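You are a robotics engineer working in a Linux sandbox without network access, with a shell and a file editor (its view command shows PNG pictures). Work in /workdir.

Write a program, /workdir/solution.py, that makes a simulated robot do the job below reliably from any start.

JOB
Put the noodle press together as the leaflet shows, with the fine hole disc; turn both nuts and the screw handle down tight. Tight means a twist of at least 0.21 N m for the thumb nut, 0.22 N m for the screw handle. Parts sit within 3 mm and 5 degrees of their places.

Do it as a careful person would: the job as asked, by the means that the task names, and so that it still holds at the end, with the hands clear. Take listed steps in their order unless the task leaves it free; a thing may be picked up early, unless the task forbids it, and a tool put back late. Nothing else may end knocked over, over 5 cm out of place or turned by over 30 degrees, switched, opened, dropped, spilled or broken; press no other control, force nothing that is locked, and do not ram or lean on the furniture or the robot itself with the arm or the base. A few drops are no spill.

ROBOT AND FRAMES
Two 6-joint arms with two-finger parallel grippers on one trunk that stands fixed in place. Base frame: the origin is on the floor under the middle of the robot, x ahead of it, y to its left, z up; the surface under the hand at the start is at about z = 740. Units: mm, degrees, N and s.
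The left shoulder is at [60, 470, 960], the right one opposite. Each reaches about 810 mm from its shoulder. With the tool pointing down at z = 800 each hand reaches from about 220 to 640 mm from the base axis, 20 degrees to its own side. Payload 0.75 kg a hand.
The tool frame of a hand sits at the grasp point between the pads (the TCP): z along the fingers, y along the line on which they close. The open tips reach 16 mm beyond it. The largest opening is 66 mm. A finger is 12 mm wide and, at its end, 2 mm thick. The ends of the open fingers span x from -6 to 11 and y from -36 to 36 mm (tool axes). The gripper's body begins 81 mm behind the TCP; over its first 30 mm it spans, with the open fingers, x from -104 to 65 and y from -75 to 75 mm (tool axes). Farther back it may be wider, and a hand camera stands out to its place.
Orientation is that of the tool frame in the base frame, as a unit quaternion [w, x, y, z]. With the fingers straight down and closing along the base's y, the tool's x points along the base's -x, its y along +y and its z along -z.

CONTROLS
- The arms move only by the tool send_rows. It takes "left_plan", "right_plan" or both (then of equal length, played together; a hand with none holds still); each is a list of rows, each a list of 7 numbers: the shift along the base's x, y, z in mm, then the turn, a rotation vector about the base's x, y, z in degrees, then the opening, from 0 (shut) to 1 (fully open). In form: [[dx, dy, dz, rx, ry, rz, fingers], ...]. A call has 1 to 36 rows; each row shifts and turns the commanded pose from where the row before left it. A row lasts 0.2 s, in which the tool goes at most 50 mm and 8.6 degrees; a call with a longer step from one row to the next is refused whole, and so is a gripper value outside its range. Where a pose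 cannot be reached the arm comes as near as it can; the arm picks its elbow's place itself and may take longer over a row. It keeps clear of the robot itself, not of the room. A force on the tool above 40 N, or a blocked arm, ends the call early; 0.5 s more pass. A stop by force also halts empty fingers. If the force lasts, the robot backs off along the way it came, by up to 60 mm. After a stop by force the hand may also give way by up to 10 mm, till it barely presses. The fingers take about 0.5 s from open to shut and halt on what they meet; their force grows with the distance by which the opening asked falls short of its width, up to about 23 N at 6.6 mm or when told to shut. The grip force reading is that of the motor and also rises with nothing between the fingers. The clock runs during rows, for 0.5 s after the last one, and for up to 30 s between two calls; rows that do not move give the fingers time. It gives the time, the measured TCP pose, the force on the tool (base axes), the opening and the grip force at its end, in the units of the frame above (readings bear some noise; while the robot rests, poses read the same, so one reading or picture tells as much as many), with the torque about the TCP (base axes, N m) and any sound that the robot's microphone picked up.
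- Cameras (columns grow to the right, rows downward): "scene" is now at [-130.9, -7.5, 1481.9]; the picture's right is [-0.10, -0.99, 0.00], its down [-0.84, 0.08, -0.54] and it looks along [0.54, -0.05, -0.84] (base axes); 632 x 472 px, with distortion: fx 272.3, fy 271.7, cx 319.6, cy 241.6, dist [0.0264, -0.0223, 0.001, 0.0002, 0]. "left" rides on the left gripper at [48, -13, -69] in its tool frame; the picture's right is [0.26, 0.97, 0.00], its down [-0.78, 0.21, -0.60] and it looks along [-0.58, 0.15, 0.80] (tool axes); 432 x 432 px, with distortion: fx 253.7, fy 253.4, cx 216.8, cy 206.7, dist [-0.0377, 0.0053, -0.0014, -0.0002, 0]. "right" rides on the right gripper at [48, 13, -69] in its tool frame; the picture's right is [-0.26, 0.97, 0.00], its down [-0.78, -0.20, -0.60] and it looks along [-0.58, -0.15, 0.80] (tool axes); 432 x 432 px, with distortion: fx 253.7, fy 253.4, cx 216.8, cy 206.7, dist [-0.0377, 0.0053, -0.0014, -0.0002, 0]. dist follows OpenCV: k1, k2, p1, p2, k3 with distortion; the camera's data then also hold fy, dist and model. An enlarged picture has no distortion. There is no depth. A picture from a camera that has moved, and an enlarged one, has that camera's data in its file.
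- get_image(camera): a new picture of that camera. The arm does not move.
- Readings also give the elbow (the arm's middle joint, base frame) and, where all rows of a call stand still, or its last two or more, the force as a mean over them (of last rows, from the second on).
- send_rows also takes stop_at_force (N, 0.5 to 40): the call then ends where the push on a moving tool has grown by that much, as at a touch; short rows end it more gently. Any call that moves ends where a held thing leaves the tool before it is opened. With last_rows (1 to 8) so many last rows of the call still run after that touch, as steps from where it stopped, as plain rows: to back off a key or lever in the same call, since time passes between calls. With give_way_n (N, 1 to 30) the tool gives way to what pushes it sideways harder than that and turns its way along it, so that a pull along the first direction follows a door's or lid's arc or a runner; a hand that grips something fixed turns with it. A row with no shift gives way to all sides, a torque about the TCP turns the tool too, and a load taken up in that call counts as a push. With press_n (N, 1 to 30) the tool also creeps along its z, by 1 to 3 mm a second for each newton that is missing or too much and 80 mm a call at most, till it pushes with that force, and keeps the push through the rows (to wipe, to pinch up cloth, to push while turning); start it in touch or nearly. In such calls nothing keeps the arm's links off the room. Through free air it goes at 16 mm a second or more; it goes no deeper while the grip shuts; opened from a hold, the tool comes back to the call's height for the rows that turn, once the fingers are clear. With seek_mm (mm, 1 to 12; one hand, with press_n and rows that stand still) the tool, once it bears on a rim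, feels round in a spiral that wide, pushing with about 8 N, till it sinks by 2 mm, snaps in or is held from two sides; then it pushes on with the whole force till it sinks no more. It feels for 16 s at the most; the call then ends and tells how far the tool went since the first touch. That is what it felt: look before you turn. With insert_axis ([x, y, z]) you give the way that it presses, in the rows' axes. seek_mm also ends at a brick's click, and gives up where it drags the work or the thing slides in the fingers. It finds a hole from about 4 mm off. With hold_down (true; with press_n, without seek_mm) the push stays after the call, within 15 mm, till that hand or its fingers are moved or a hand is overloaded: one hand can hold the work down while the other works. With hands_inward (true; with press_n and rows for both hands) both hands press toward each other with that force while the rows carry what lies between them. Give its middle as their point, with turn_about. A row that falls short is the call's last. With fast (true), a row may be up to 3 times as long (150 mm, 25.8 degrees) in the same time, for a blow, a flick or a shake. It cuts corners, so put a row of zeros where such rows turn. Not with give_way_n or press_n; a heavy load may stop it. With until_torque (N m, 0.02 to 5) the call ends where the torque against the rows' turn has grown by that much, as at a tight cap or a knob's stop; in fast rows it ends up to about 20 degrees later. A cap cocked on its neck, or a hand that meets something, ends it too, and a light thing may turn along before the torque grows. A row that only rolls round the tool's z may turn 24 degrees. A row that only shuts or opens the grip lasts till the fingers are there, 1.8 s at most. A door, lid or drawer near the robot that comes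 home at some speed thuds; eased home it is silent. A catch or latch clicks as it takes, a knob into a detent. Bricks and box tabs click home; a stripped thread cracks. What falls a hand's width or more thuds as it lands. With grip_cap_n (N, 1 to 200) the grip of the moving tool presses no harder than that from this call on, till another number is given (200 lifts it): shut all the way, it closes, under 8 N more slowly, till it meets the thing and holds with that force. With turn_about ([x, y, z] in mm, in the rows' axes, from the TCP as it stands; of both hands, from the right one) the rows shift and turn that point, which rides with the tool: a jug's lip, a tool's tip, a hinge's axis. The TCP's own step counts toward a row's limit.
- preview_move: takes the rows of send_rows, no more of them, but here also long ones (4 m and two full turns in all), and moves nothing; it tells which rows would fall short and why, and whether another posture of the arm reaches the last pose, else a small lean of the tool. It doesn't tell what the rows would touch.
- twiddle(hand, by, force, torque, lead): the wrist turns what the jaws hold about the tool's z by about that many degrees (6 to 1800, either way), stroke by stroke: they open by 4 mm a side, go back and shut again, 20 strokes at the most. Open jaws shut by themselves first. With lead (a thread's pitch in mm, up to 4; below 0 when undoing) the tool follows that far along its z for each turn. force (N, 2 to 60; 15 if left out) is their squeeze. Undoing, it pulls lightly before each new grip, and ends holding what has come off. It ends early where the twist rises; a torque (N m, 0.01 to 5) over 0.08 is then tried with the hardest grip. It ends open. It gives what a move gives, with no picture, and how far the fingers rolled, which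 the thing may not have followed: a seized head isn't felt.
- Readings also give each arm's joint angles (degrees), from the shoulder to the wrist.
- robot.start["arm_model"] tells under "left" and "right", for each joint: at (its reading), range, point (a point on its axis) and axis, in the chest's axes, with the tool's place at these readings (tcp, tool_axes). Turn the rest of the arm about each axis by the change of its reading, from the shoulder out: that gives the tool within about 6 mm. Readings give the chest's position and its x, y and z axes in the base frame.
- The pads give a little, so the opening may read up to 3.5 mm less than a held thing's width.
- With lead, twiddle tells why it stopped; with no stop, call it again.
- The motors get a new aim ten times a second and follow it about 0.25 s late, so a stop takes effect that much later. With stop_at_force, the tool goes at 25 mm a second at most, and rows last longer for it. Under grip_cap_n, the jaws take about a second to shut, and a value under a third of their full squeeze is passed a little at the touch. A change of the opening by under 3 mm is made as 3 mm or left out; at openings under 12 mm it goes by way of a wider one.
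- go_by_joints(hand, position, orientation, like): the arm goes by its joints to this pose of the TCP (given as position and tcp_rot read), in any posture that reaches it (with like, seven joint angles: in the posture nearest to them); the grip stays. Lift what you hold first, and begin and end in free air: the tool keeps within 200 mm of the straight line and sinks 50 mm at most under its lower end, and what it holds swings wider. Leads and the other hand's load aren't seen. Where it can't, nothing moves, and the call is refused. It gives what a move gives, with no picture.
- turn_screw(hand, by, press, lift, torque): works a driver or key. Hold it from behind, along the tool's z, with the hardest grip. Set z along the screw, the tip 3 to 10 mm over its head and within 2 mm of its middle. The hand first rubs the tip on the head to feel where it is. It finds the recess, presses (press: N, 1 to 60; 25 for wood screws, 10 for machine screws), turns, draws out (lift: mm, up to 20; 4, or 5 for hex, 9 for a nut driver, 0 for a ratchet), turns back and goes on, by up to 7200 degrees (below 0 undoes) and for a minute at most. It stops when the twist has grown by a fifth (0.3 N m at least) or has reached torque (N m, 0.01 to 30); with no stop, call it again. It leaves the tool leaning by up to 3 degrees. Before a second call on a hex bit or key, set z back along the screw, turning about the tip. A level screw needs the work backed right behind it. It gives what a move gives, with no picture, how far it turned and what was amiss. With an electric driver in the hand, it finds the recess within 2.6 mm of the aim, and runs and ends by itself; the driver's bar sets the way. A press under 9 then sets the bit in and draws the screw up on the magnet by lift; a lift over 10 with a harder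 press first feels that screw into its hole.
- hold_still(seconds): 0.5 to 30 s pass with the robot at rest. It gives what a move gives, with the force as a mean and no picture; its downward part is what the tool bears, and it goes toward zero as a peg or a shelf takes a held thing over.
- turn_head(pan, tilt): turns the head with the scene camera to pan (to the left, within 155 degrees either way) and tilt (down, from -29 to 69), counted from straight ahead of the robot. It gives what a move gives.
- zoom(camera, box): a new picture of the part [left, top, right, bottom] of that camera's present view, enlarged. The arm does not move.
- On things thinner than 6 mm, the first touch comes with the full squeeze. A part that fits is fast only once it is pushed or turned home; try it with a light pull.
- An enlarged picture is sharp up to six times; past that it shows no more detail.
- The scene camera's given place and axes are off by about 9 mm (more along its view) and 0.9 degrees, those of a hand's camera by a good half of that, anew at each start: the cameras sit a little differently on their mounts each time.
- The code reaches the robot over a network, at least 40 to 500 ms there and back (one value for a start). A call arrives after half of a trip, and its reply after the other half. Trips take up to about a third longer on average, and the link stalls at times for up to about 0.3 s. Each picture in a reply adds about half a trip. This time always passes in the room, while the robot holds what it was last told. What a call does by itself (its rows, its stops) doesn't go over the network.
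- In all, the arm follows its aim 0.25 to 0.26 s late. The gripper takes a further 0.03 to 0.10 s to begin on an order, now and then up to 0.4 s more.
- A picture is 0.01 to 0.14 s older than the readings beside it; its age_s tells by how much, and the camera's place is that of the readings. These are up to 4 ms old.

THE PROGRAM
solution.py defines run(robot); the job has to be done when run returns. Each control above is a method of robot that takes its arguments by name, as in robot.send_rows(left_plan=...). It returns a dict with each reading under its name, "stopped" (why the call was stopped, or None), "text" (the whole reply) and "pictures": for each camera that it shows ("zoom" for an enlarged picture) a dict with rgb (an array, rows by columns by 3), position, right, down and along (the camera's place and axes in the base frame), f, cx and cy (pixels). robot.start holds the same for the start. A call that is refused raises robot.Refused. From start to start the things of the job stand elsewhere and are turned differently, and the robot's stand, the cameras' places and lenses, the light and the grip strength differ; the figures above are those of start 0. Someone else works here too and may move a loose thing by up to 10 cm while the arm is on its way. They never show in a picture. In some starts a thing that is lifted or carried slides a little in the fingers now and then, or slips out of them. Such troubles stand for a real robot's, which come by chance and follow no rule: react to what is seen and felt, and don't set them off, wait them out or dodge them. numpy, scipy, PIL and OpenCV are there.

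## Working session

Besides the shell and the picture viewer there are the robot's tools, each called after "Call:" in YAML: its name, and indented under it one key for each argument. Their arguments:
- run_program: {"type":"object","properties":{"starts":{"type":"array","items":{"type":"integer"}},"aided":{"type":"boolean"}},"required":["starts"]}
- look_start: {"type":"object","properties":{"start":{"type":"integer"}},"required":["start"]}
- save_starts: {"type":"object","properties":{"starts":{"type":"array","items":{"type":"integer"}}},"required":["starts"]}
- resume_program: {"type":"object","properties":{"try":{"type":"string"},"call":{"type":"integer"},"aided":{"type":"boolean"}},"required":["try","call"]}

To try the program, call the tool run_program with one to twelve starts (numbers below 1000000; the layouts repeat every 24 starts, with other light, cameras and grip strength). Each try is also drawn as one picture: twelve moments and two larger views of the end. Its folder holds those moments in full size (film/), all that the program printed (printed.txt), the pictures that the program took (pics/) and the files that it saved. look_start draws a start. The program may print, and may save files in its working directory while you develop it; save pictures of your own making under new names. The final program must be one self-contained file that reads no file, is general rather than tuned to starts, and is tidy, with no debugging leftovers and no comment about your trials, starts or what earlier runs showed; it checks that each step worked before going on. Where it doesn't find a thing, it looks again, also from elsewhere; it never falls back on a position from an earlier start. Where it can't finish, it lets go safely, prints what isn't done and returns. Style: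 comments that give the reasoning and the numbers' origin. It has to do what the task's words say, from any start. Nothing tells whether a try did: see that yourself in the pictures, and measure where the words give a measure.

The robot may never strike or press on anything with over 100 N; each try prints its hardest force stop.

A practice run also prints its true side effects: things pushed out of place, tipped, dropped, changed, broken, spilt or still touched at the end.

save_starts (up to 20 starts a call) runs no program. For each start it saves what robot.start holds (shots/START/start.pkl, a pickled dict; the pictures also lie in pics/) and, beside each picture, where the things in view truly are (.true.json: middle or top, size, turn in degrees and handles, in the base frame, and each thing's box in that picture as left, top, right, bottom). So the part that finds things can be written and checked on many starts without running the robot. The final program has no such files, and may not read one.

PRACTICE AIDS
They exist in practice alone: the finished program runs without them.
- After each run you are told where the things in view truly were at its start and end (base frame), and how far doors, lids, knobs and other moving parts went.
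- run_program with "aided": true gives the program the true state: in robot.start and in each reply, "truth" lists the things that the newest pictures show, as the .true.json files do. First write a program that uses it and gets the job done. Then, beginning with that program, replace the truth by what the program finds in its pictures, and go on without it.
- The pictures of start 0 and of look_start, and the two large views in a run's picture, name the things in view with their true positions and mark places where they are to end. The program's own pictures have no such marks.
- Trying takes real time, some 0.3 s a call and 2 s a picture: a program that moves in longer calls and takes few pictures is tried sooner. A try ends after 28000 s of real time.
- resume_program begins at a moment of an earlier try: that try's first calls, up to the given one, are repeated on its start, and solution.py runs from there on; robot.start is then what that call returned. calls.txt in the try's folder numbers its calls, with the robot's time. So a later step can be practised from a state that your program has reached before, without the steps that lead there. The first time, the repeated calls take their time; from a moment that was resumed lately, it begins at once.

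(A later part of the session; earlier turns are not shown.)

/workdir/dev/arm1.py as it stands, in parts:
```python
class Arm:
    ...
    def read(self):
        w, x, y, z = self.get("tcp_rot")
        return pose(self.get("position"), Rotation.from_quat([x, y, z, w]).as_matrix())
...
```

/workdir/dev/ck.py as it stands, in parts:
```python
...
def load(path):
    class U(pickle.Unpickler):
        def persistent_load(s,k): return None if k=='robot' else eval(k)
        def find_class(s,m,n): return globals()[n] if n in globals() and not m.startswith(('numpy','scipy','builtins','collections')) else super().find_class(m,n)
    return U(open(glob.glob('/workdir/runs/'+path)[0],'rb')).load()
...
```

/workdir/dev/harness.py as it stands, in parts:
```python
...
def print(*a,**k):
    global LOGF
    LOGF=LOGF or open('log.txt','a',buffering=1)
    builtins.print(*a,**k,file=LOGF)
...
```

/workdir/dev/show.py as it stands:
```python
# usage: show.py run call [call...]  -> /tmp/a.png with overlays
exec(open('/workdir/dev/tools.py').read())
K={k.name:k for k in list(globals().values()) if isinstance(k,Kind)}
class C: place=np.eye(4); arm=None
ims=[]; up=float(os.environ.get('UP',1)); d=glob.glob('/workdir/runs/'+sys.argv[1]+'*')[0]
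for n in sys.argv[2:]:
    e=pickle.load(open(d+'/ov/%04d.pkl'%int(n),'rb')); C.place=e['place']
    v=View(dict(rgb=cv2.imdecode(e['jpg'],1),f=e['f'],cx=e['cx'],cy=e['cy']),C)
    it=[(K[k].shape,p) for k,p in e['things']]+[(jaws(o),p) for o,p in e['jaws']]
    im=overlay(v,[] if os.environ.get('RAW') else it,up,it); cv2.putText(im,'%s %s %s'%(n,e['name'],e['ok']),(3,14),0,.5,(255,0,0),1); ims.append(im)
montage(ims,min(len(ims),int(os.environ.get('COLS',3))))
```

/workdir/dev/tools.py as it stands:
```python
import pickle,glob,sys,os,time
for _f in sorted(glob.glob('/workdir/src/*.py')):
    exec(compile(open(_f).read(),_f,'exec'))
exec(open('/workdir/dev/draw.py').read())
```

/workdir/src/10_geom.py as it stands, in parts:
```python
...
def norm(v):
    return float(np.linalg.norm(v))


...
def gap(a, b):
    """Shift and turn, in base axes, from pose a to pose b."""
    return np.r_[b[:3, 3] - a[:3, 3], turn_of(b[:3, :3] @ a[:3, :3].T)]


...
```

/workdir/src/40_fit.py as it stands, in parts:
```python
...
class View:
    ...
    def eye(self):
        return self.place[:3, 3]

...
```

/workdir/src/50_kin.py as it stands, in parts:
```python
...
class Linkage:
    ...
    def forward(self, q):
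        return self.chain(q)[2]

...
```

```bash
cd /workdir && cat > dev/lifts.py <<'E'
import json,re,glob,sys,numpy as np
for d in sorted(glob.glob('runs/%s_start*'%sys.argv[1])):
    R={}
    for l in open(d+'/readings.txt'):
        r=json.loads(l); R[r[0]]=r
    name=None
    for l in open(d+'/log.txt'):
        m=re.match(r'\[(\d+) t=\d+\] PICK (\S+( nut)?)',l)
        if m: name=m[2]
        m=re.match(r'\[(\d+) t=\d+\]   picked',l)
        if m and name in sys.argv[2:]:
            n=int(m[1]); ks=[k for k in sorted(R) if k<=n]; k=ks[-1]; a,b=R[ks[-2]],R[k]; c=R[[k for k in sorted(R) if k>n][0]]
            sh=np.array([60,470 if b[2]=='left' else -470]); 
            print(d[9:],name,n,'reach %.0f'%np.linalg.norm(b[4][:2]-sh),'elbow',b[5][3],'dz %.1f'%(b[4][2]-a[4][2]),b[6],'| next',c[4],c[6],(c[10] or '')[:40])
E
python3 dev/lifts.py 034 bar barrel; python3 dev/lifts.py 033 bar
```

```text
start0 barrel 150 reach 472 elbow 88.0 dz 19.5 [0.5, 0.8, -7.6] | next [414.0, 136.0, 833.8] [-6.7, 6.4, -0.7] 
start0 barrel 278 reach 486 elbow 80.8 dz 20.1 [2.8, -1.5, -7.8] | next [316.3, -79.2, 943.9] [2.2, -1.8, 1.0] 
start0 bar 372 reach 404 elbow 105.1 dz 20.9 [-1.2, -1.0, -9.9] | next [323.6, -84.5, 1003.4] [8.1, 11.0, -2.4] 
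start1 barrel 390 reach 568 elbow 83.8 dz 18.4 [6.8, -4.6, -7.9] | next [317.1, -84.4, 926.9] [1.3, -1.8, 0.2] 
start1 bar 518 reach 382 elbow 113.0 dz 22.5 [2.6, 0.7, -9.7] | next [315.1, -141.7, 1006.6] [2.7, 1.7, 0.0] 
start1 bar 542 reach 223 elbow 104.6 dz 139.6 [7.1, -0.1, 0.7] | next [302.3, -148.5, 999.8] [1.0, -1.0, 6.9] 
start11 barrel 270 reach 513 elbow 73.7 dz 23.2 [0.8, -1.2, -6.8] | next [466.7, 247.9, 935.8] [1.1, -1.4, 0.9] 
start11 barrel 290 reach 226 elbow 104.5 dz 174.1 [7.1, -1.2, 0.7] | next [465.6, 245.9, 932.9] [-4.6, 3.5, -2.1] 
start11 bar 449 reach 481 elbow 83.9 dz 17.3 [0.6, 1.3, -10.8] | next [309.9, 31.7, 797.9] [-5.8, -13.6, -3.9] 
start11 bar 501 reach 492 elbow 80.3 dz 19.6 [-0.7, -0.5, -10.1] | next [471.3, 244.7, 1001.0] [12.6, -6.9, -2.0] 
start2 bar 151 reach 606 elbow 54.9 dz 1.2 [21.7, 7.2, -12.5] | next [600.8, -259.9, 760.3] [-6.6, -2.4, -1.0] stopped in row 6 (right hand): the force
start3 barrel 77 reach 443 elbow 97.0 dz 21.7 [-1.5, 1.4, -7.4] | next [379.9, 526.7, 833.1] [1.5, -1.6, 2.3] 
start3 barrel 448 reach 324 elbow 126.2 dz 22.4 [-1.4, -0.9, -9.1] | next [452.8, 198.2, 936.2] [1.7, -1.2, 2.7] 
start3 bar 601 reach 473 elbow 89.3 dz 15.6 [-0.7, 0.0, -10.9] | next [405.5, 8.2, 801.2] [1.5, 2.4, -1.4] 
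start3 bar 643 reach 580 elbow 61.7 dz 13.3 [3.7, -4.3, -11.3] | next [452.7, 196.9, 1004.8] [12.6, -8.0, -1.5] 
start5 barrel 215 reach 347 elbow 122.0 dz 23.3 [-1.2, 1.5, -8.7] | next [531.4, 295.3, 934.9] [2.5, -0.8, 0.3] 
start5 bar 340 reach 693 elbow 52.1 dz 2.1 [17.0, -16.2, -12.3] | next [519.8, -19.9, 763.3] [-9.2, 10.1, 0.6] stopped in row 5 (left hand): the force 
start5 bar 361 reach 226 elbow 103.7 dz 354.5 [8.1, -0.2, -1.6] | next [487.4, 260.6, 1005.2] [-3.5, 5.6, -4.1] 
start5 bar 441 reach 435 elbow 119.2 dz 20.0 [2.7, -0.3, -10.9] | next [514.9, 280.9, 1009.8] [-9.0, 6.0, -9.1] 
start6 barrel 283 reach 679 elbow 57.1 dz 17.8 [5.4, 14.6, -6.9] | next [459.3, -277.0, 938.4] [1.2, -0.2, 1.1] 
start6 bar 402 reach 422 elbow 100.4 dz 18.4 [-1.2, -0.6, -11.3] | next [464.8, -278.9, 1003.8] [13.4, 5.8, -1.4] 
start7 barrel 314 reach 618 elbow 45.7 dz 26.2 [-0.6, 0.0, -7.9] | next [361.4, -80.5, 939.9] [0.5, 1.4, 0.6] 
start7 bar 413 reach 377 elbow 115.5 dz 20.8 [-1.3, 0.7, -10.1] | next [366.2, -82.1, 999.8] [10.1, 13.0, -1.8] 
start9 barrel 265 reach 595 elbow 54.9 dz 19.3 [0.0, -0.4, -8.3] | next [477.1, 242.2, 941.7] [1.0, -0.7, 0.8] 
start9 bar 369 reach 526 elbow 69.2 dz 15.6 [3.0, 2.4, -10.6] | next [353.8, 1.8, 806.6] [2.0, 2.4, -1.3] 
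start9 bar 411 reach 555 elbow 56.9 dz 18.6 [0.3, -0.1, -10.2] | next [479.2, 242.4, 1004.3] [12.5, -8.8, -2.5] Traceback (most recent call last):
  File "/workdir/dev/lifts.py", line 4, in <module>
    for l in open(d+'/readings.txt'):
             ~~~~^^^^^^^^^^^^^^^^^^^
FileNotFoundError: [Errno 2] No such file or directory: 'runs/033_start0/readings.txt'
```

```bash
cd /workdir && cat src/50_kin.py && cat dev/ck.py && sed -n '148,155p' runs/034_start2/calls.txt | cut -c1-300
```

```text
# ---------------------------------------------------------------- kinematics

class Linkage:
    """Closed-form kinematics of one arm. The left arm mirrors the right; its three roll angles are negated."""

    def __init__(self, start, hand):
        model = start["arm_model"][hand]
        points = np.array(model["point"], float)
        self.mirror = np.array([1, 1, 1, 1, 1, 1] if hand == "right" else [-1, 1, 1, -1, 1, -1], float)
        self.shoulder = points[1] + start["chest position"]
        upper = points[3] - points[1]
        self.upper, self.fore = norm(upper), norm(points[5] - points[3])
        self.tool = norm(model["tcp"] - points[5])
        self.crank = np.degrees(np.arctan2(norm(upper[:2]), upper[2])) - model["at"][1]
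        self.limits = np.delete(np.array(model["range"], float), 2, 0)

    def chain(self, q):
        """Elbow, wrist and tool pose."""
        waist = rot((0, 0, q[0]))
        elbow = self.shoulder + waist @ rot((0, q[1] + self.crank, 0)) @ UP * self.upper
        turn = waist @ rot((0, q[1] + q[2], 0))
        wrist = elbow + turn[:, 2] * self.fore
        turn = turn @ rot((0, 0, q[3])) @ rot((0, q[4], 0)) @ rot((0, 0, q[5]))
        return elbow, wrist, pose(wrist + turn[:, 2] * self.tool, turn)

    def forward(self, q):
        return self.chain(q)[2]

    def inverse(self, tool, near=None):
        """The elbow-up joint angles, with the wrist bent forward; None where the arm is too short."""
        x, y, z = tool[:3, 3] - tool[:3, 2] * self.tool - self.shoulder
        out, span = np.hypot(x, y), np.sqrt(x * x + y * y + z * z)
        bend = (span ** 2 - self.upper ** 2 - self.fore ** 2) / (2 * self.upper * self.fore)
        if abs(bend) > 1:
            return None
        bend = np.arccos(bend)
        lean = np.arctan2(out, z) - np.arctan2(self.fore * np.sin(bend), self.upper + self.fore * np.cos(bend))
        q = np.degrees([np.arctan2(y, x), lean, bend, 0, 0, 0]) + (0, -self.crank, self.crank, 0, 0, 0)
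        rest = (rot((0, 0, q[0])) @ rot((0, q[1] + q[2], 0))).T @ tool[:3, :3]
        q[3:] = np.degrees([np.arctan2(rest[1, 2], rest[0, 2]), np.arccos(np.clip(rest[2, 2], -1, 1)),
                            np.arctan2(rest[2, 1], -rest[2, 0])])
        if near is not None:
            q[5] = near[5] + wrap(q[5] - near[5])
        return q


# offline helpers: load a checkpoint and a saved panorama
exec(open('/workdir/dev/tools.py').read())
np.set_printoptions(precision=1,suppress=True,linewidth=200)
def load(path):
    class U(pickle.Unpickler):
        def persistent_load(s,k): return None if k=='robot' else eval(k)
        def find_class(s,m,n): return globals()[n] if n in globals() and not m.startswith(('numpy','scipy','builtins','collections')) else super().find_class(m,n)
    return U(open(glob.glob('/workdir/runs/'+path)[0],'rb')).load()
def pano(job,path,times=4.5):
    cam=job.rig.head; rgb=cv2.imread(glob.glob('/workdir/runs/'+path)[0])[...,::-1]
    pixel=cam.sees(np.r_[grid(*ZONE.T, (TABLE, TABLE + 100)), [[850, 0, TABLE + 290]]])[0]; low=pixel.min(0).clip(0,cam.size)
    c=((cam.whole.cx, cam.whole.cy) - low) * times
    return View(dict(rgb=rgb,f=cam.whole.f*times,cx=c[0],cy=c[1]),cam)
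148 262.7 s send_rows
149 264.1 s send_rows
150 266.0 s send_rows
151 266.1 s zoom
152 268.1 s send_rows
153 270.1 s send_rows
154 276.9 s send_rows
155 278.5 s send_rows
```

```bash
cd /workdir && cat > dev/tq.py <<'E'
# usage: tq.py run lo hi : joint torques from force readings
exec(open('/workdir/dev/ck.py').read())
import json
job=load('034_start2/ck_56.pkl')
for l in open(glob.glob('runs/'+sys.argv[1])[0]+'/readings.txt'):
    r=json.loads(l)
    if int(sys.argv[2])<=r[0]<=int(sys.argv[3]):
        arm=job.rig.arms[r[2]=='right']; q=np.delete(r[5],2)*arm.link.mirror
        J=np.array([gap(arm.link.forward(q),arm.link.forward(q+s))*100 for s in np.eye(6)/100])  # per deg
        tau=J[:,:3]@r[6]*57.3/1000+J[:,3:]@r[7]
        print(r[0],r[3],np.array(r[4]),q,np.array(r[6]),'tau',np.round(tau,2).tolist(),(r[10] or '')[:40])
E
python3 dev/tq.py 034_start2 146 166; python3 dev/tq.py 034_start5 336 347;  python3 dev/tq.py 034_start3 640 646; python3 dev/tq.py 034_start6 280 286
```

```text
147 5 [ 618.6 -216.1  759.2] [ 19.1  59.1  54.2  20.7  54.2 122.9] [-1.2 -0.3  7.1] tau [0.3, -3.75, -1.58, 0.33, 0.36, -0.04] 
148 2 [ 619.1 -216.2  759.1] [ 19.1  59.1  54.2  20.7  54.  123.2] [ 1.  -0.9 10.5] tau [-0.54, -6.07, -3.11, 0.37, -0.03, -0.05] 
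149 4 [ 619.1 -216.2  759.1] [ 19.1  59.   54.3  20.7  54.  123.2] [ 1.9 -0.1 10.1] tau [-0.25, -6.07, -3.34, 0.47, -0.2, -0.1] 
150 6 [ 611.6 -219.8  760.3] [ 19.1  58.4  54.9  19.7  55.9 124.5] [ 21.7   7.2 -12.5] tau [-1.57, 2.73, -3.29, -0.06, -4.31, 0.06] 
152 31 [ 600.8 -259.9  760.3] [ 15.8  56.6  57.8  18.6  60.5 110.8] [-6.6 -2.4 -1. ] tau [0.19, 2.21, 2.73, -0.56, 1.6, -0.06] stopped in row 6 (right hand): the force
153 20 [ 564.8 -329.3  763.3] [ 9.3 51.  68.5 18.4 64.8 94.2] [-10.7  -1.1  -2.8] tau [0.98, 3.77, 4.55, -0.37, 2.28, 0.03] stopped in row 6 (right hand): the force
154 36 [ 595.3 -221.6  843. ] [ 23.4  69.6  14.2   4.4  99.2 -65.3] [-2.3 -0.8 -3.6] tau [0.1, 2.43, 1.46, 0.03, 0.46, 0.04] 
155 21 [ 579.1 -252.   803.8] [ 21.4  69.5  22.4   4.   99.3 -59.5] [-11.8  -4.4  -4.1] tau [0.27, 4.13, 3.52, -0.08, 2.17, 0.02] stopped in row 5 (right hand): the force
156 21 [ 570.6 -266.7  790.2] [ 20.5  69.4  25.7   3.4  99.8 -55.7] [-11.5  -4.1  -3.6] tau [0.26, 4.18, 3.7, -0.06, 2.3, 0.01] stopped in row 4 (right hand): the force
157 26 [ 551.8 -273.2  792.3] [ 20.5  69.4  26.6   3.6 104.7 -55.7] [ 7.4  1.8 -4. ] tau [-0.57, 0.92, -0.67, -0.17, -1.62, -0.01] stopped in row 6 (right hand): the force
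158 13 [ 549.9 -264.5  779.2] [ 21.6  69.2  29.3   3.2 101.3 -45.5] [-3.3 -1.7 -2.5] tau [-0.18, 2.06, 1.49, -0.07, 0.59, 0.02] stopped in row 5 (right hand): the force
159 20 [ 542.6 -276.1  773.3] [ 20.9  67.2  34.7   2.8  99.5 -44. ] [-14.9  -5.9  -2.5] tau [0.04, 4.45, 4.69, -0.08, 2.96, 0.01] stopped in row 4 (right hand): the force
160 20 [ 535.2 -289.3  765.5] [ 19.8  66.7  38.    2.7  99.2 -42.1] [-12.4  -4.8  -2.1] tau [-0.02, 3.81, 4.03, -0.14, 2.42, 0.0] stopped in row 4 (right hand): the force
161 9 [ 540.4 -285.7  812.2] [ 19.9  64.   34.1   2.8 105.  -41.9] [ 2.6  0.9 -9.1] tau [-0.07, 4.03, 1.12, -0.03, -1.46, -0.02] 
162 27 [ 408.  -490.7  808.5] [-11.6  24.  111.2  17.   58.7  40. ] [ 1.9  0.3 -1. ] tau [0.23, 0.17, -0.46, 0.05, -0.27, -0.05] 
164 7 [ 405.8 -493.5  763.1] [-10.6  28.5 114.4  16.1  47.7  40.4] [ 2.4  0.  -1.9] tau [0.09, 0.38, -0.55, 0.09, -0.32, 0.0] 
165 5 [ 408.6 -493.   757.8] [-10.6  29.6 113.9  16.6  47.2  39.5] [-10.5   0.3   8.6] tau [-0.06, -0.79, 3.33, -0.38, 2.38, -0.06] 
166 4 [ 410.3 -493.   757.9] [-10.6  29.8 113.5  16.6  47.3  39.3] [-5.9  1.9 -1.3] tau [0.52, 1.47, 2.63, -0.18, 0.92, -0.02] 
336 5 [533.9 -44.5 762.5] [-46.1  63.8  51.4 -11.1  23.7  18.4] [-5.7  6.8  3.2] tau [0.25, -0.29, 1.36, 0.11, 1.09, 0.04] 
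337 2 [533.9 -44.7 762.5] [-46.1  63.8  51.3 -10.9  23.7  18.3] [-7.2  9.5  5.9] tau [0.78, -1.57, 1.11, 0.02, 1.19, -0.07] 
338 4 [534.  -44.8 762.4] [-46.1  63.9  51.2 -10.9  23.7  18.2] [-7.   7.   5.1] tau [-0.32, -1.44, 0.85, -0.1, 1.01, -0.06] 
339 6 [529.1 -39.7 764.5] [-46.2  62.7  52.1  -9.3  26.1  16.7] [ 17.  -16.2 -12.3] tau [1.13, 3.64, -1.97, 0.02, -2.43, -0.08] 
341 23 [519.8 -19.9 763.3] [-46.   60.   55.5  -5.1  30.6   8.7] [-9.2 10.1  0.6] tau [0.16, 2.51, 4.03, 0.13, 2.42, 0.01] stopped in row 5 (left hand): the force 
342 30 [525.1  13.8 761.5] [-43.6  58.2  57.7  -4.8  35.7   8.1] [-9.8  9.9 -0.1] tau [0.24, 3.05, 4.52, 0.2, 2.65, -0.03] stopped in row 5 (left hand): the force 
343 33 [514.   15.8 764.8] [-44.3  58.1  55.6  -3.4  42.3   5.3] [ 3.2 -2.9 -1.9] tau [0.08, 0.62, -0.39, 0.09, -0.39, 0.06] stopped in row 6 (left hand): the arm wa
344 11 [482.5  27.9 761.4] [-45.7  56.1  58.4  -2.4  49.1   4.9] [-9.9  9.8 -0.4] tau [-0.35, 3.26, 4.79, 0.04, 2.96, 0.1] stopped in row 5 (left hand): the force 
345 25 [492.5  69.7 761.7] [-42.2  54.3  61.2  -2.1  53.    4.2] [-9.7  8.9 -1.1] tau [0.12, 3.49, 4.85, 0.1, 2.85, -0.13] stopped in row 5 (left hand): the force 
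346 24 [ 285.7  461.9 1116.2] [ -2.3 -25.1 103.7   0.3 100.   -1.5] [ 8.1 -0.2 -1.6] tau [0.03, 1.44, -0.85, -0.01, -1.8, -0.01] 
640 2 [405.9  -0.2 756.5] [-53.6  54.4  61.9  -0.3  53.2   7.6] [ 0.6 -2.3  9.3] tau [-0.48, -5.08, -2.77, -0.31, 0.03, -0.06] 
641 4 [405.9  -0.3 756.5] [-53.6  54.4  61.9  -0.4  53.2   7.6] [-4.4  6.4  7.6] tau [0.18, -2.87, 0.23, 0.16, 1.24, -0.01] 
642 6 [403.4   2.7 769.8] [-53.6  53.1  61.7  -0.3  56.1   7. ] [  3.7  -4.3 -11.3] tau [0.27, 5.19, 1.33, 0.03, -1.04, -0.03] 
644 21 [ 452.7  196.9 1004.8] [-31.7  21.2  71.9  -7.5  82.9  59.8] [12.6 -8.  -1.5] tau [0.28, 1.63, -2.47, 0.02, -2.71, -0.01] 
280 2 [337.4 154.4 785.1] [65.9 58.4 56.   1.4 27.4 -5.6] [ -6.8 -11.8   2.5] tau [0.98, 0.72, 2.88, 0.03, 1.89, -0.06] 
281 4 [338.1 154.5 784.9] [65.9 58.5 56.   1.  27.2 -5.5] [-0.7 -1.1  2. ] tau [0.14, -0.82, -0.11, 0.07, 0.28, 0.03] 
282 6 [336.7 150.6 802.7] [65.8 55.9 57.1  0.9 29.5 -5.4] [ 5.4 14.6 -6.9] tau [0.7, 2.13, -1.67, 0.06, -1.75, -0.03] 
284 28 [ 459.3 -277.   938.4] [  10.3   28.2   82.2   36.3   87.5 -117.1] [ 1.2 -0.2  1.1] tau [-0.19, -0.4, -0.46, -0.02, -0.02, -0.02] 
```

```bash
cd /workdir && sed -n '/PICK bar/,$p' runs/034_start1/log.txt | grep -v "scene sees" | head -60 | cut -c1-200; UP=1 python3 dev/show.py 034_start1 524 525 526 545 546 547
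```

```text
[372 t=615] PICK barrel left from [554.9 171.8 740.1] tilt 40 w 50 back False
    [375] left sees barrel  ok sc 0.96 n 284 sur 2.1 d [ 1.   0.7  1.8 -0.2  0.2  0.5] err [-2.7  3.   0.1] tilt 0.1/0
    [377] left sees barrel  ok sc 0.91 n 285 sur 0.1 d [ 0.1 -0.3  0.1 -0.   0.  -0.1] err [-2.6  2.9  0.1] tilt 0.1/0
    settle left in 5: [-1.1  2.2 -1.2  0.1  0.1  0. ]
    [383] left sees barrel  ok sc 0.91 n 292 sur 0.0 d [ 0.   0.  -0.1  0.   0.  -0. ] err [-2.6  2.9  0.1] tilt 0.1/0
    settle left in 1: [ 0.2  0.6 -0.4  0.1 -0.   0.2]
    [385] left sees barrel  ok sc 0.91 n 292 sur 0.2 d [-0.1 -0.1 -0.2 -0.  -0.  -0. ] err [-2.7  2.8  0.1] tilt 0.1/0
    [390] left sees barrel  ok sc 0.70 n 292 sur 0.5 d [ 0.6 -0.7 -0.2  0.2 -0.2  0.2] err [-2.4  2.5  0.4] tilt 0.9/1
[390 t=651]   picked 49.8 25.0 in hand [-0.6 -0.3  1.6  0.4  0.1 -0. ]
[390 t=651] BRING barrel
    [392] left sees barrel  ok sc 0.69 n 292 sur 0.3 d [-0.1 -0.4 -0.3 -0.3  0.2 -0.3] err [-1.6  2.8  1.8] tilt 0.6/1
    [393] left sees frame   ok sc 0.74 n 220 sur 0.2 d [ 0.9 -0.1  0.3 -0.1 -0.1 -0. ] err [-1.3  3.5  0.1] tilt 0.1/0
    [395] left sees frame   ok sc 0.85 n 173 sur 0.3 d [ 0.2 -0.4 -0.3  0.  -0.1  0.1] err [-1.3  3.3  0.1] tilt 0.1/0
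    settle left in 5: [-0.9 -0.3  0.4 -0.  -0.1 -0. ]
    [401] left sees frame   ok sc 0.77 n 128 sur 1.1 d [-0.2 -0.   0.9 -0.   0.1 -0. ] err [-1.3  3.3  0.1] tilt 0.1/0
    [401] left sees barrel  ok sc 0.64 n 292 sur 1.1 d [-0.1  0.3 -0.1  0.3  0.1 -0. ] err [-1.7  3.9  2.2] tilt 0.3/0
[401 t=670]   lined [ 0.6  0.5 -1.   0.3 -0.1 -0. ]
    push short [ 1.7 -0.2 -2.2] [2.6, -4.6, 0.4]
    push short [ 1.4 -0.  -3.2] [0.3, -1.8, 2.2]
[403 t=675]   let go barrel [ 0.3  0.9 79.3] tilt 0.1 tool [  0.3   7.4 129.2]
    [407] left sees frame   ok sc 0.79 n 239 sur 0.3 d [ 0.4  0.3 -0.2  0.  -0.1 -0. ] err [-1.1  3.5  0.1] tilt 0.1/0
    [408] left sees barrel  ok sc 0.68 n 293 sur 2.5 d [-1.   0.8  2.9 -0.1 -0.1  0. ] err [-2.2  3.3  2.5] tilt 0.1/0
[408 t=680]   inserted
[408 t=680] ADVANCED barrel True [1.2 2.4 0.1]
== checkpoint 425 piston t=690 cpu=321
[425 t=690] PICK piston right from [ 497.8 -453.4  740. ] tilt 0 w 17.8 back False
    [428] right sees piston  ok sc 0.75 n 347 sur 1.1 d [-0.1  0.2  1.  -0.3 -0.1  0. ] err [-2.4  1.9 -5.5] tilt 0.3/0
    [430] right sees piston  ok sc 0.70 n 347 sur 0.4 d [ 0.1  0.2 -0.5 -0.  -0.1 -0. ] err [-2.4  2.1 -5.5] tilt 0.3/0
    settle right in 5: [-0.7  2.  -1.1 -0.1  0.2  0.2]
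    [436] right sees piston  ok sc 0.65 n 347 sur 0.3 d [-0.1 -0.4  0.  -0.1 -0.   0.1] err [-2.5  1.9 -5.5] tilt 0.4/0
    settle right in 5: [ 0.2 -1.2 -0.6  0.1 -0.2  0.1]
    [442] right sees piston  ok sc 0.65 n 347 sur 0.1 d [ 0.2  0.1  0.1  0.  -0.   0.1] err [-2.4  2.  -5.5] tilt 0.4/0
    settle right in 5: [-0.5 -0.1  0.5  0.2  0.1  0.4]
    [448] right sees piston  ok sc 0.63 n 347 sur 0.1 d [-0.2  0.1 -0.  -0.  -0.   0. ] err [-2.6  2.1 -5.5] tilt 0.4/0
    [453] right sees piston  ok sc 0.71 n 314 sur 0.3 d [ 0.1 -0.6 -0.6 -0.2  0.1  0. ] err [-2.4  2.6 -5.8] tilt 0.7/0
[453 t=743]   picked 16.8 24.7 in hand [ 0.7 -0.3 -0.6  0.4 -0.   0.2]
[453 t=743] BRING piston
    [455] right sees piston  ok sc 0.71 n 315 sur 0.1 d [-0.2  0.1 -0.2  0.1  0.2  0. ] err [-1.9  2.7 -6.3] tilt 0.4/1
    [456] right sees frame   ok sc 0.87 n 306 sur 0.1 d [-0.4 -0.1 -0.2  0.   0.1  0.1] err [-1.3  3.4  0.1] tilt 0.1/0
    [458] right sees frame   ok sc 0.88 n 281 sur 0.1 d [-0.3 -0.  -0.1 -0.   0.   0. ] err [-1.4  3.4  0.1] tilt 0.1/0
    settle right in 5: [-1.3 -1.5  0.7 -0.  -0.  -0.1]
    [464] right sees barrel  ok sc 0.86 n 180 sur 0.7 d [-0.2 -0.3 -0.   0.2 -0.   0. ] err [-2.5  3.   2.5] tilt 0.1/0
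    [464] right sees piston  ok sc 0.68 n 315 sur 0.1 d [ 0.1 -0.1 -0.1 -0.1  0.   0. ] err [-1.   3.1 -6.1] tilt 0.3/0
    settle right in 5: [-0.  -1.5 -0.2  0.   0.1  0.2]
    [470] right sees barrel  ok sc 0.85 n 171 sur 0.3 d [-0.3  0.1  0.2  0.   0.  -0. ] err [-2.6  3.   2.5] tilt 0.1/0
    [470] right sees piston  ok sc 0.70 n 315 sur 0.0 d [ 0.  0. -0.  0.  0.  0.] err [-1.4  3.7 -6. ] tilt 0.2/0
    settle right in 5: [ 1.   0.4  0.3 -0.1  0.  -0. ]
    [476] right sees barrel  ok sc 0.82 n 160 sur 0.2 d [-0.1 -0.2  0.2  0.  -0.  -0. ] err [-2.6  3.   2.6] tilt 0.1/0
    [476] right sees piston  ok sc 0.71 n 315 sur 0.0 d [-0.   0.1 -0.   0.   0.   0. ] err [-1.5  3.9 -6.1] tilt 0.1/0
    settle right in 5: [ 0.3 -0.3 -2.   0.1  0.1  0.3]
    [482] right sees barrel  ok sc 0.84 n 168 sur 0.1 d [-0.1 -0.1  0.2 -0.  -0.  -0. ] err [-2.6  2.9  2.6] tilt 0.1/0
    [482] right sees piston  ok sc 0.74 n 315 sur 0.0 d [-0. -0. -0.  0.  0.  0.] err [-1.1  3.4 -5.5] tilt 0.2/0
[482 t=793]   lined [-0.6  0.6  1.5 -0.2 -0.2 -0.3]
    push short [-0.5  0.5  1.2] [0.9, 2.0, 2.1]
    push short [-0.1  0.2  1.4] [2.2, 2.3, 2.0]
    push short [0.3 0.1 0.8] [2.5, 2.7, 9.8]
[485 t=802]   let go piston [-0.6 -0.1 -2.8] tilt 0.4 tool [-0.5  2.6 68.9]
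    [489] right sees frame   ok sc 0.90 n 282 sur 0.3 d [ 0.5  0.3 -0.2 -0.1 -0.   0.1] err [-1.3  3.5  0.1] tilt 0.1/0
    [490] right sees piston  ok sc 0.92 n 249 sur 0.8 d [-0.7 -0.2 -1.6  0.4 -0.6  0. ] err [-1.4  3.7 -4.3] tilt 0.7/0
[490 t=806]   insertedTraceback (most recent call last):
  File "/workdir/dev/show.py", line 7, in <module>
    e=pickle.load(open(d+'/ov/%04d.pkl'%int(n),'rb')); C.place=e['place']
                  ~~~~^^^^^^^^^^^^^^^^^^^^^^^^^^^^^^
FileNotFoundError: [Errno 2] No such file or directory: '/workdir/runs/034_start11/ov/0524.pkl'
```

```bash
cd /workdir && sed -i "s#glob.glob('/workdir/runs/'+sys.argv\[1\]+'\*')\[0\]#sorted(glob.glob('/workdir/runs/'+sys.argv[1]+'*'))[0]#" dev/show.py && sed -n '/PICK bar /,$p' runs/034_start1/log.txt | grep -v "scene sees" | head -44 | cut -c1-200; UP=1 python3 dev/show.py 034_start1 523 524 525 526 546 547 && echo ok
```

```text
[506 t=811] PICK bar right from [ 395.3 -302.7  739.9] tilt 10 w 30 back False
    [509] right sees bar     ok sc 0.87 n 392 sur 1.0 d [ 1.3 -0.7 -1.1  0.1  0.  -0. ] err [-2.2  3.   6. ] tilt 0.1/0
    [511] right sees bar     ok sc 0.93 n 419 sur 0.1 d [-0.3  0.1 -0.  -0.   0.   0. ] err [-2.3  3.1  6. ] tilt 0.1/0
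    settle right in 1: [-0.3 -0.5  0.6  0.1 -0.4 -0.3]
    [513] right sees bar     ok sc 0.87 n 420 sur 0.2 d [ 0.2 -0.  -0.3 -0.   0.  -0. ] err [-2.2  3.1  6. ] tilt 0.1/0
    [518] right sees bar     ok sc 0.86 n 377 sur 11.8 d [-1.   1.3 -9.1  7.4  4.9  0.1] err [-2.3  1.5  5.7] tilt 8.6/9
[518 t=836]   picked 29.8 25.0 in hand [ 3.2 -0.3  8.4  1.1  8.8 -0.5]
[518 t=836] BRING bar
    [520] right sees bar     NO sc 0.25 n 439 sur 12.4 d [ 2.3  0.6  5.1  3.7 -2.5 -1.3] err [ 2.8 21.6 48.3] tilt 1.0/52
    [521] right sees bar     NO sc 0.28 n 384 sur 6.1 d [-3.4  8.3  3.   2.2  4.2  3.3] err [ 2.7 20.7 48. ] tilt 1.0/52
    [522] right sees bar     ok sc 0.95 n 137 sur 0.0 d [ 0.   0.1 -0.1 -0.   0.  -0.1] err [-1.1  8.1  3.4] tilt 52.2/52
    [523] right sees frame   ok sc 0.81 n 311 sur 0.2 d [-0.6  0.5 -0.4  0.   0.   0.1] err [-1.5  3.6  0.1] tilt 0.1/0
    [525] right sees frame   NO sc 0.28 n 182 sur 0.8 d [-0.6  1.7  1.   0.1  0.   0.3] err [-1.5  3.6  0.1] tilt 0.1/0
    [526] right sees frame   ok sc 0.87 n 92 sur 4.8 d [ 14.9  -3.4   0.8   0.    0.  -12.3] err [13.1 -0.   0.1] tilt 0.2/0
[526 t=855] TROUBLE the frame is not where it was
Trying again, as the frame is not where it was.
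== checkpoint 542 bar t=864 cpu=338
[542 t=864] PICK bar right from [ 285.6 -460.1 1046.8] tilt 3 w 30 back False
[542 t=864]   picked 29.8 25.0 in hand [ 0.  0. -0.  0.  0.  0.]
[542 t=864] BRING bar
    [544] right sees bar     ok sc 0.50 n 271 sur 7.2 d [ 0.3 -1.4 -6.  -4.6  0.5 -0.6] err [ 1.7 22.1 47.5] tilt 4.0/51
    [545] right sees frame   NO sc 0.31 n 135 sur 13.7 d [-7.6  2.8  1.8  0.1  0.2  1.1] err [-1.4  3.4 -0. ] tilt 0.0/0
    [546] right sees frame   NO sc 0.33 n 137 sur 0.8 d [-5.6  6.7 -0.  -0.1  0.   1.8] err [-1.4  3.4 -0. ] tilt 0.0/0
    [547] right sees frame   NO sc 0.32 n 113 sur 2.6 d [ -4.9  -3.    0.1 -10.3  -1.5  -2.8] err [-1.4  3.4 -0. ] tilt 0.0/0
[547 t=880]   FORGET frame [323.5 -88.6 740. ]
[547 t=880] TROUBLE the frame is not where it was
Trying again, as the frame is not where it was.
[547 t=880]   PUT ASIDE
[547 t=880] SETDOWN bar
    push short [-0.8  0.6 -0.8] [1.3, 0.9, -0.8]
    push short [-1.   0.5 -1.4] [1.4, 0.9, -0.4]
    push short [-0.6  0.7 -1.4] [2.4, 0.6, 0.1]
    push short [-0.7  1.  -1.9] [1.3, 0.3, -0.7]
    push short [-1.4  1.5 -1. ] [1.3, 0.1, -0.5]
    push short [-3.8  2.3 -4.9] [4.4, -1.4, 8.5]
    push short [-6.1  2.8 -9. ] [6.8, -0.8, 13.8]
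[555 t=900]   let go bar None tilt 73.0 tool None
[558 t=906]   FORGET bar [ 370.1 -564.5  828.1]
== checkpoint 574 bar t=909 cpu=346
[574 t=909]   SWEEP bar
[615 t=998] TROUBLE the bar is not to be found
Trying again, as the bar is not to be found.
== checkpoint 631 bar t=1001 cpu=358
[631 t=1001]   SWEEP barTraceback (most recent call last):
  File "/workdir/dev/show.py", line 7, in <module>
    e=pickle.load(open(d+'/ov/%04d.pkl'%int(n),'rb')); C.place=e['place']
                  ~~~~^^^^^^^^^^^^^^^^^^^^^^^^^^^^^^
FileNotFoundError: [Errno 2] No such file or directory: '/workdir/runs/034_start1/ov/0524.pkl'
```

```bash
cd /workdir && UP=1 python3 dev/show.py 034_start1 513 518 520 522 526 544 && echo ok; python3 - <<'E'
import pickle,glob
for run,n in (('034_start1',574),('034_start5',397),('034_start5',420),('034_start5',441),('034_start5',470)):
    fs=sorted(glob.glob(f'runs/{run}/ov/*.pkl')); f=[x for x in fs if int(x[-8:-4])>=n][0]
    e=pickle.load(open(f,'rb')); print(f,[t for t in e['truth'] if 'bar' in t['name'].split()])
E
```

```text
ok
runs/034_start1/ov/0574.pkl [{'name': 'cross bar', 'centre': [409.0, -596.0, 751.0], 'size': [184.0, 30.0, 22.0], 'yaw': -25.0, 'tilt': 180, 'foot_top_z': [740.0, 762.0]}]
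runs/034_start5/ov/0414.pkl [{'name': 'cross bar', 'centre': [507.0, 386.0, 753.0], 'size': [184.0, 30.0, 22.0], 'yaw': 7.0, 'tilt': 170, 'foot_top_z': [732.0, 774.0]}]
runs/034_start5/ov/0423.pkl [{'name': 'cross bar', 'centre': [507.0, 386.0, 753.0], 'size': [184.0, 30.0, 22.0], 'yaw': 7.0, 'tilt': 170, 'foot_top_z': [732.0, 774.0]}]
runs/034_start5/ov/0441.pkl [{'name': 'cross bar', 'centre': [506.0, 387.0, 771.0], 'size': [184.0, 30.0, 22.0], 'yaw': 7.0, 'tilt': 176, 'foot_top_z': [753.0, 789.0]}]
runs/034_start5/ov/0485.pkl [{'name': 'cross bar', 'centre': [529.0, 296.0, 933.0], 'size': [184.0, 30.0, 22.0], 'yaw': 37.0, 'tilt': 180, 'foot_top_z': [922.0, 944.0]}]
```

View /tmp/a.png

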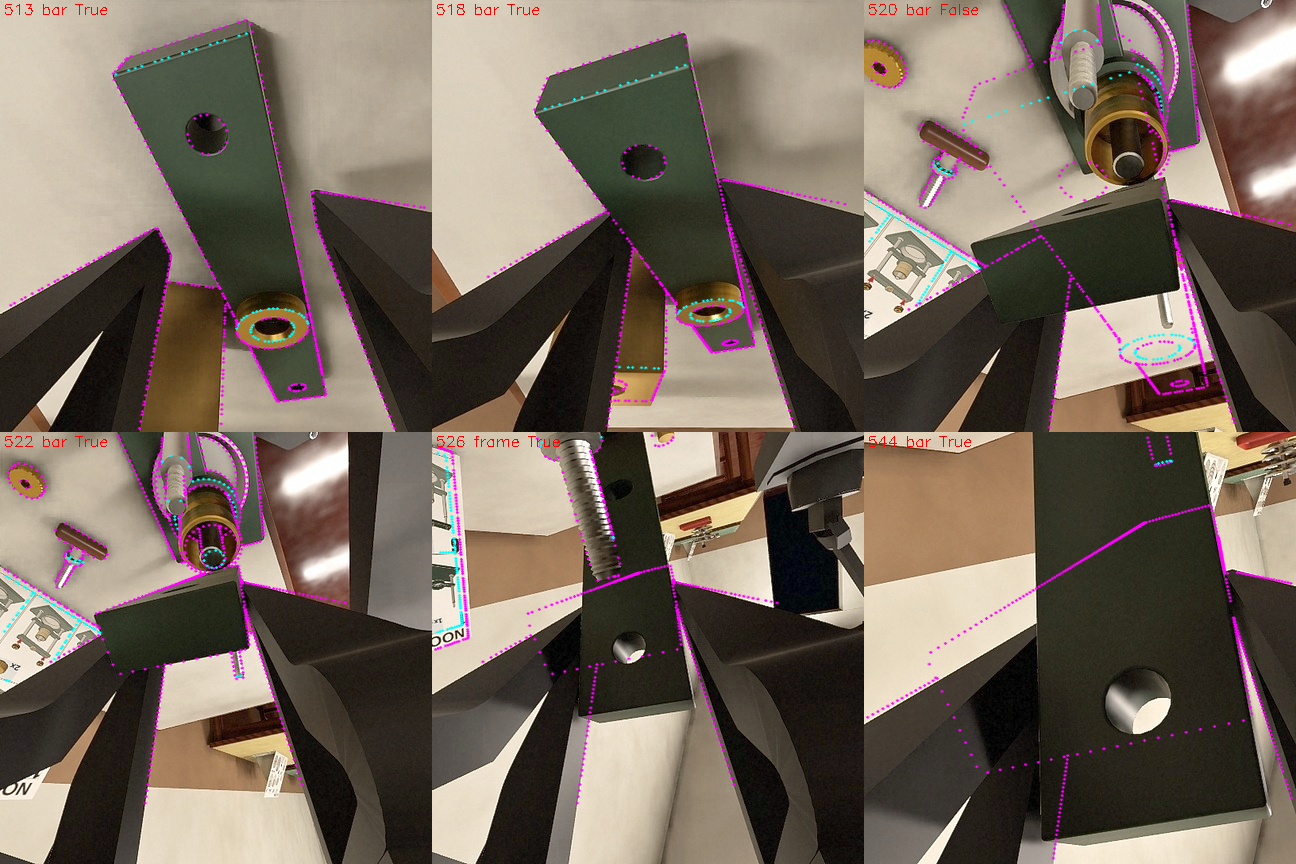

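```bash
cd /workdir && sed -n '/PICK bar /,$p' runs/034_start5/log.txt | grep -v "scene sees" | sed -n '8,100p' | cut -c1-200
```

```text
[340 t=446] BRING bar
  !! stop at call 341 send_rows stopped in row 5 (left hand): the force on the tool passed its limit at 40 N (the readings are from after the stop); the commanded pose is now the measured one
[341 t=448] TROUBLE the left hand met something
Trying again, as the left hand met something.
  !! stop at call 342 send_rows stopped in row 5 (left hand): the force on the tool passed its limit at 40 N (the readings are from after the stop); the commanded pose is now the measured one
[342 t=450] TROUBLE the left hand met something
Trying again, as the left hand met something.
[342 t=450]   PUT ASIDE
[342 t=450] LAY bar [357. 105. 740.]
  !! stop at call 343 send_rows stopped in row 6 (left hand): the arm was blocked; the commanded pose is now the measured one
[343 t=452] TROUBLE the left hand met something
[343 t=452] SETDOWN bar
  !! stop at call 344 send_rows stopped in row 5 (left hand): the force on the tool passed its limit at 40 N (the readings are from after the stop); the commanded pose is now the measured one
[344 t=453] TROUBLE the left hand met something
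Trying again, as the left hand met something.
  !! stop at call 345 send_rows stopped in row 5 (left hand): the force on the tool passed its limit at 40 N (the readings are from after the stop); the commanded pose is now the measured one
[345 t=455] TROUBLE the left hand met something
Trying again, as the left hand met something.
== checkpoint 361 bar t=460 cpu=77
[361 t=460] PICK bar left from [ 310.3  461.3 1066.1] tilt 0 w 30 back False
[361 t=460]   picked 29.8 22.7 in hand [-0. -0.  0.  0.  0.  0.]
[361 t=460] BRING bar
    [363] left sees bar     NO sc 0.21 n 377 sur 16.9 d [ 2.5 -2.8  3.2 -0.4 -3.6 -2.5] err [ 7.1  9.9 53.9] tilt 0.2/54
    [364] left sees bar     ok sc 0.87 n 226 sur 5.7 d [ -9.5  -5.6 -57.6 -30.2  44.3  -0.1] err [  9.   11.7 -10.5] tilt 53.7/54
    [365] left sees frame   ok sc 0.83 n 130 sur 2.8 d [-0.9  3.7  0.1  0.5  0.1  0.4] err [-3.   0.8 -0.2] tilt 0.1/0
    [367] left sees frame   ok sc 0.87 n 89 sur 0.9 d [-1.6  1.5  0.9 -0.3  0.4  1.4] err [-3.   1.4 -0.1] tilt 0.2/0
    settle left in 3: [-0.2 -0.1 -1.4 -0.3 -0.1 -0.2]
    [371] left sees frame   ok sc 0.47 n 120 sur 0.5 d [-0.1 -0.   0.3 -0.1 -0.   0. ] err [-3.   1.5 -0.1] tilt 0.2/0
    [371] left sees bar     ok sc 0.56 n 245 sur 6.8 d [ 1.6 -1.9 -0.5 -0.7  0.6 -1.8] err [22.1 18.6 46.8] tilt 0.9/41
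    settle left in 5: [ 0.7 -1.4 -1.7  0.3  0.1 -0.4]
    [377] left sees frame   NO sc 0.44 n 123 sur 0.3 d [-0.2  0.2 -0.  -0.  -0.   0. ] err [-3.   1.5 -0.1] tilt 0.2/0
    [377] left sees bar     ok sc 0.65 n 219 sur 0.5 d [-0.  -0.3 -0.2 -0.1  0.2 -0.1] err [20.9 19.  47.5] tilt 0.6/41
    settle left in 5: [-0.5 -0.7 -1.2  0.1  0.3 -0.1]
    [383] left sees frame   NO sc 0.44 n 129 sur 0.1 d [ 0.2  0.   0.2 -0.  -0.1 -0. ] err [-3.   1.5 -0.1] tilt 0.2/0
    [383] left sees bar     ok sc 0.65 n 227 sur 0.0 d [-0. -0.  0. -0. -0. -0.] err [21.2 19.  47.7] tilt 0.4/41
    settle left in 5: [-0.8 -0.4 -0.9  0.2  0.2 -0.3]
    [389] left sees frame   NO sc 0.39 n 137 sur 0.0 d [ 0.1 -0.  -0.1 -0.  -0.   0. ] err [-3.   1.5 -0.1] tilt 0.2/0
    [389] left sees bar     ok sc 0.65 n 229 sur 0.2 d [ 0.   0.  -0.4 -0.1  0.2 -0. ] err [21.4 19.2 46.8] tilt 0.6/41
    settle left in 5: [-0.2 -0.8 -1.1  0.2  0.  -0.3]
    [395] left sees frame   NO sc 0.44 n 130 sur 0.2 d [ 0.1 -0.   0.3 -0.  -0.1  0. ] err [-3.   1.5 -0.1] tilt 0.2/0
    [395] left sees bar     ok sc 0.65 n 224 sur 0.3 d [-0.1  0.   0.5  0.2 -0.2  0. ] err [21.  19.3 47.6] tilt 0.4/41
[395 t=520]   lined [ 0.4  1.1  1.5 -0.1 -0.2  0.3]
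    push short [-0.7  1.1 -0.2] [4.6, 7.4, 15.8]
  !! stop at call 397 send_rows stopped in row 3 (left hand): the held thing left the tool; the commanded pose is now the measured one
[397 t=524]   FORGET bar [522.2 290.1 931.6]
[397 t=524] TROUBLE a thing slipped out of the fingers
Trying again, as a thing slipped out of the fingers.
== checkpoint 414 bar t=534 cpu=84
    [417] left sees frame   ok sc 0.74 n 368 sur 1.0 d [-0.2 -1.6  0.  -0.  -0.1 -0.2] err [-3.   1.4 -0.1] tilt 0.1/0
    [417] left sees bar     NO sc 0.32 n 217 sur 3.3 d [ -1.3   2.1  -2.7  -2.    1.4 -13.7] err [ 21.1 -88.  194. ] tilt 0.1/170
[417 t=544]   SWEEP bar
    [423] left sees bar     ok sc 0.60 n 111 sur 0.0 d [ 1.5  0.4 -0.1 -0.  -0.   0.5] err [1.7 7.8 4.1] tilt 0.0/170
[423 t=555] PICK bar left from [508.7 393.8 740. ] tilt 20 w 30 back False
    [426] left sees bar     ok sc 0.68 n 367 sur 9.3 d [ 7.3 -3.   5.   0.3 -2.8 -2.9] err [3.2 5.8 4.2] tilt 0.4/170
    [428] left sees bar     ok sc 0.75 n 351 sur 8.9 d [-3.2 -1.1  3.1  0.7 -2.5 -0.6] err [-0.9  4.7  4.2] tilt 1.0/170
    settle left in 5: [-0.3  0.2 -0.8  0.   0.9  0.3]
    [434] left sees bar     ok sc 0.68 n 377 sur 9.1 d [ 1.5  0.1  1.5  0.8 -0.6  0. ] err [-0.7  4.   4.2] tilt 1.3/170
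    settle left in 1: [ 0.1  0.5  1.2 -0.1  0.2  0.1]
    [436] left sees bar     ok sc 0.69 n 375 sur 2.4 d [ 0.5  0.1  0.1  0.2 -0.3 -0. ] err [-0.5  3.9  4.2] tilt 1.4/170
    [441] left sees bar     ok sc 0.76 n 367 sur 9.6 d [-3.9 -1.2  1.8  0.2 -0.8  0. ] err [-5.4  2.1  8.1] tilt 1.9/176
[441 t=583]   picked 29.8 19.7 in hand [ 6.3  0.2 -0.8 -0.  -0.4  0.2]
[441 t=583] BRING bar
    [443] left sees bar     ok sc 0.77 n 366 sur 0.3 d [-0.4 -0.4  0.2 -0.3 -0.  -0. ] err [-3.8  1.5 10.8] tilt 1.1/178
    [444] left sees frame   ok sc 0.89 n 82 sur 5.4 d [-4.7 -0.6 -1.8  0.1  0.6  0.2] err [-4.9  1.4 -0.4] tilt 0.3/0
    [446] left sees frame   ok sc 0.87 n 102 sur 0.5 d [ 0.2  0.4 -0.5  0.   0.2 -0. ] err [-4.5  1.5 -0.5] tilt 0.3/0
    settle left in 3: [ 0.3  0.1  0.8  0.1  0.3 -0.3]
    [450] left sees frame   ok sc 0.90 n 95 sur 0.4 d [-0.1  0.4 -0.3  0.   0.1 -0. ] err [-4.5  1.5 -0.5] tilt 0.3/0
    [450] left sees bar     ok sc 0.76 n 367 sur 0.1 d [-0.1 -0.   0.  -0.1  0.   0. ] err [-2.4  2.3 12.1] tilt 0.4/180
    settle left in 1: [-0.3 -0.5 -0.2  0.1 -0.2  0.1]
    [452] left sees frame   ok sc 0.91 n 104 sur 0.1 d [ 0.1 -0.1 -0.1  0.   0.  -0. ] err [-4.4  1.5 -0.5] tilt 0.4/0
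    [452] left sees bar     ok sc 0.76 n 367 sur 0.0 d [-0. -0.  0. -0. -0. -0.] err [-2.9  1.8 13. ] tilt 0.6/180
    settle left in 3: [ 0.3  0.2 -1.1 -0.  -0.1 -0.1]
    [456] left sees frame   ok sc 0.89 n 105 sur 0.3 d [-0.  -0.2 -0.3 -0.   0.1 -0. ] err [-4.3  1.5 -0.5] tilt 0.4/0
    [456] left sees bar     ok sc 0.76 n 367 sur 0.0 d [-0.  -0.  -0.  -0.1  0.   0. ] err [-3.3  1.7 12.6] tilt 0.5/180
    settle left in 2: [ 0.6  0.1 -0.3 -0.1 -0.  -0.1]
    [459] left sees frame   ok sc 0.89 n 104 sur 0.1 d [ 0.1 -0.  -0.1  0.   0.  -0. ] err [-4.3  1.5 -0.5] tilt 0.4/0
    [459] left sees bar     ok sc 0.76 n 367 sur 0.0 d [-0. -0.  0. -0.  0. -0.] err [-3.1  2.2 12.8] tilt 0.3/180
    settle left in 1: [ 0.2 -0.4  0.3  0.1 -0.1  0.2]
    [461] left sees frame   ok sc 0.91 n 102 sur 0.0 d [ 0.1  0.1 -0.   0.   0.  -0. ] err [-4.2  1.5 -0.5] tilt 0.4/0
    [461] left sees bar     ok sc 0.76 n 367 sur 0.0 d [-0.  0.  0. -0.  0.  0.] err [-2.9  2.3 12.3] tilt 0.4/180
[461 t=610]   lined [-0.3  0.6 -0.4 -0.1 -0.1 -0.1]
    push short [ 0.8  0.1 -0.8] [1.6, -0.1, -0.9]
    push short [ 0.   1.  -0.1] [1.2, -0.4, -1.2]
    push short [ 0.8  0.3 -1.6] [1.6, -0.4, -0.6]
[464 t=616]   let go bar [ -0.7   0.9 189.7] tilt 0.2 tool [-20.9   0.6 210.9]
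    [468] left sees frame   ok sc 0.91 n 116 sur 0.5 d [ 0.3  0.6 -0.8  0.1 -0.   0. ] err [-4.1  1.5 -0.5] tilt 0.4/0
    [469] left sees bar     ok sc 0.79 n 323 sur 0.6 d [-0.6  0.9 -0.6 -0.4  0.   0.1] err [-2.1  2.7 13.1] tilt 0.7/180
[469 t=621]   inserted
[469 t=621] ADVANCED bar True [ 0.9 -0.5  0.4]
== checkpoint 485 first nut t=625 cpu=91
[485 t=625] PICK first nut left from [353.  -85.6 740. ] tilt 20 w 29.7 back False
    [488] left sees first nut ok sc 0.68 n 170 sur 0.5 d [ 0.2  1.4 -0.3  0.  -0.   0.2] err [-3.9 -0.1  1.8] tilt 0.0/0
    [490] left sees first nut ok sc 0.68 n 170 sur 0.2 d [ 0.3  0.1  0.   0.   0.1 -0. ] err [-3.7 -0.1  1.8] tilt 0.1/0
```

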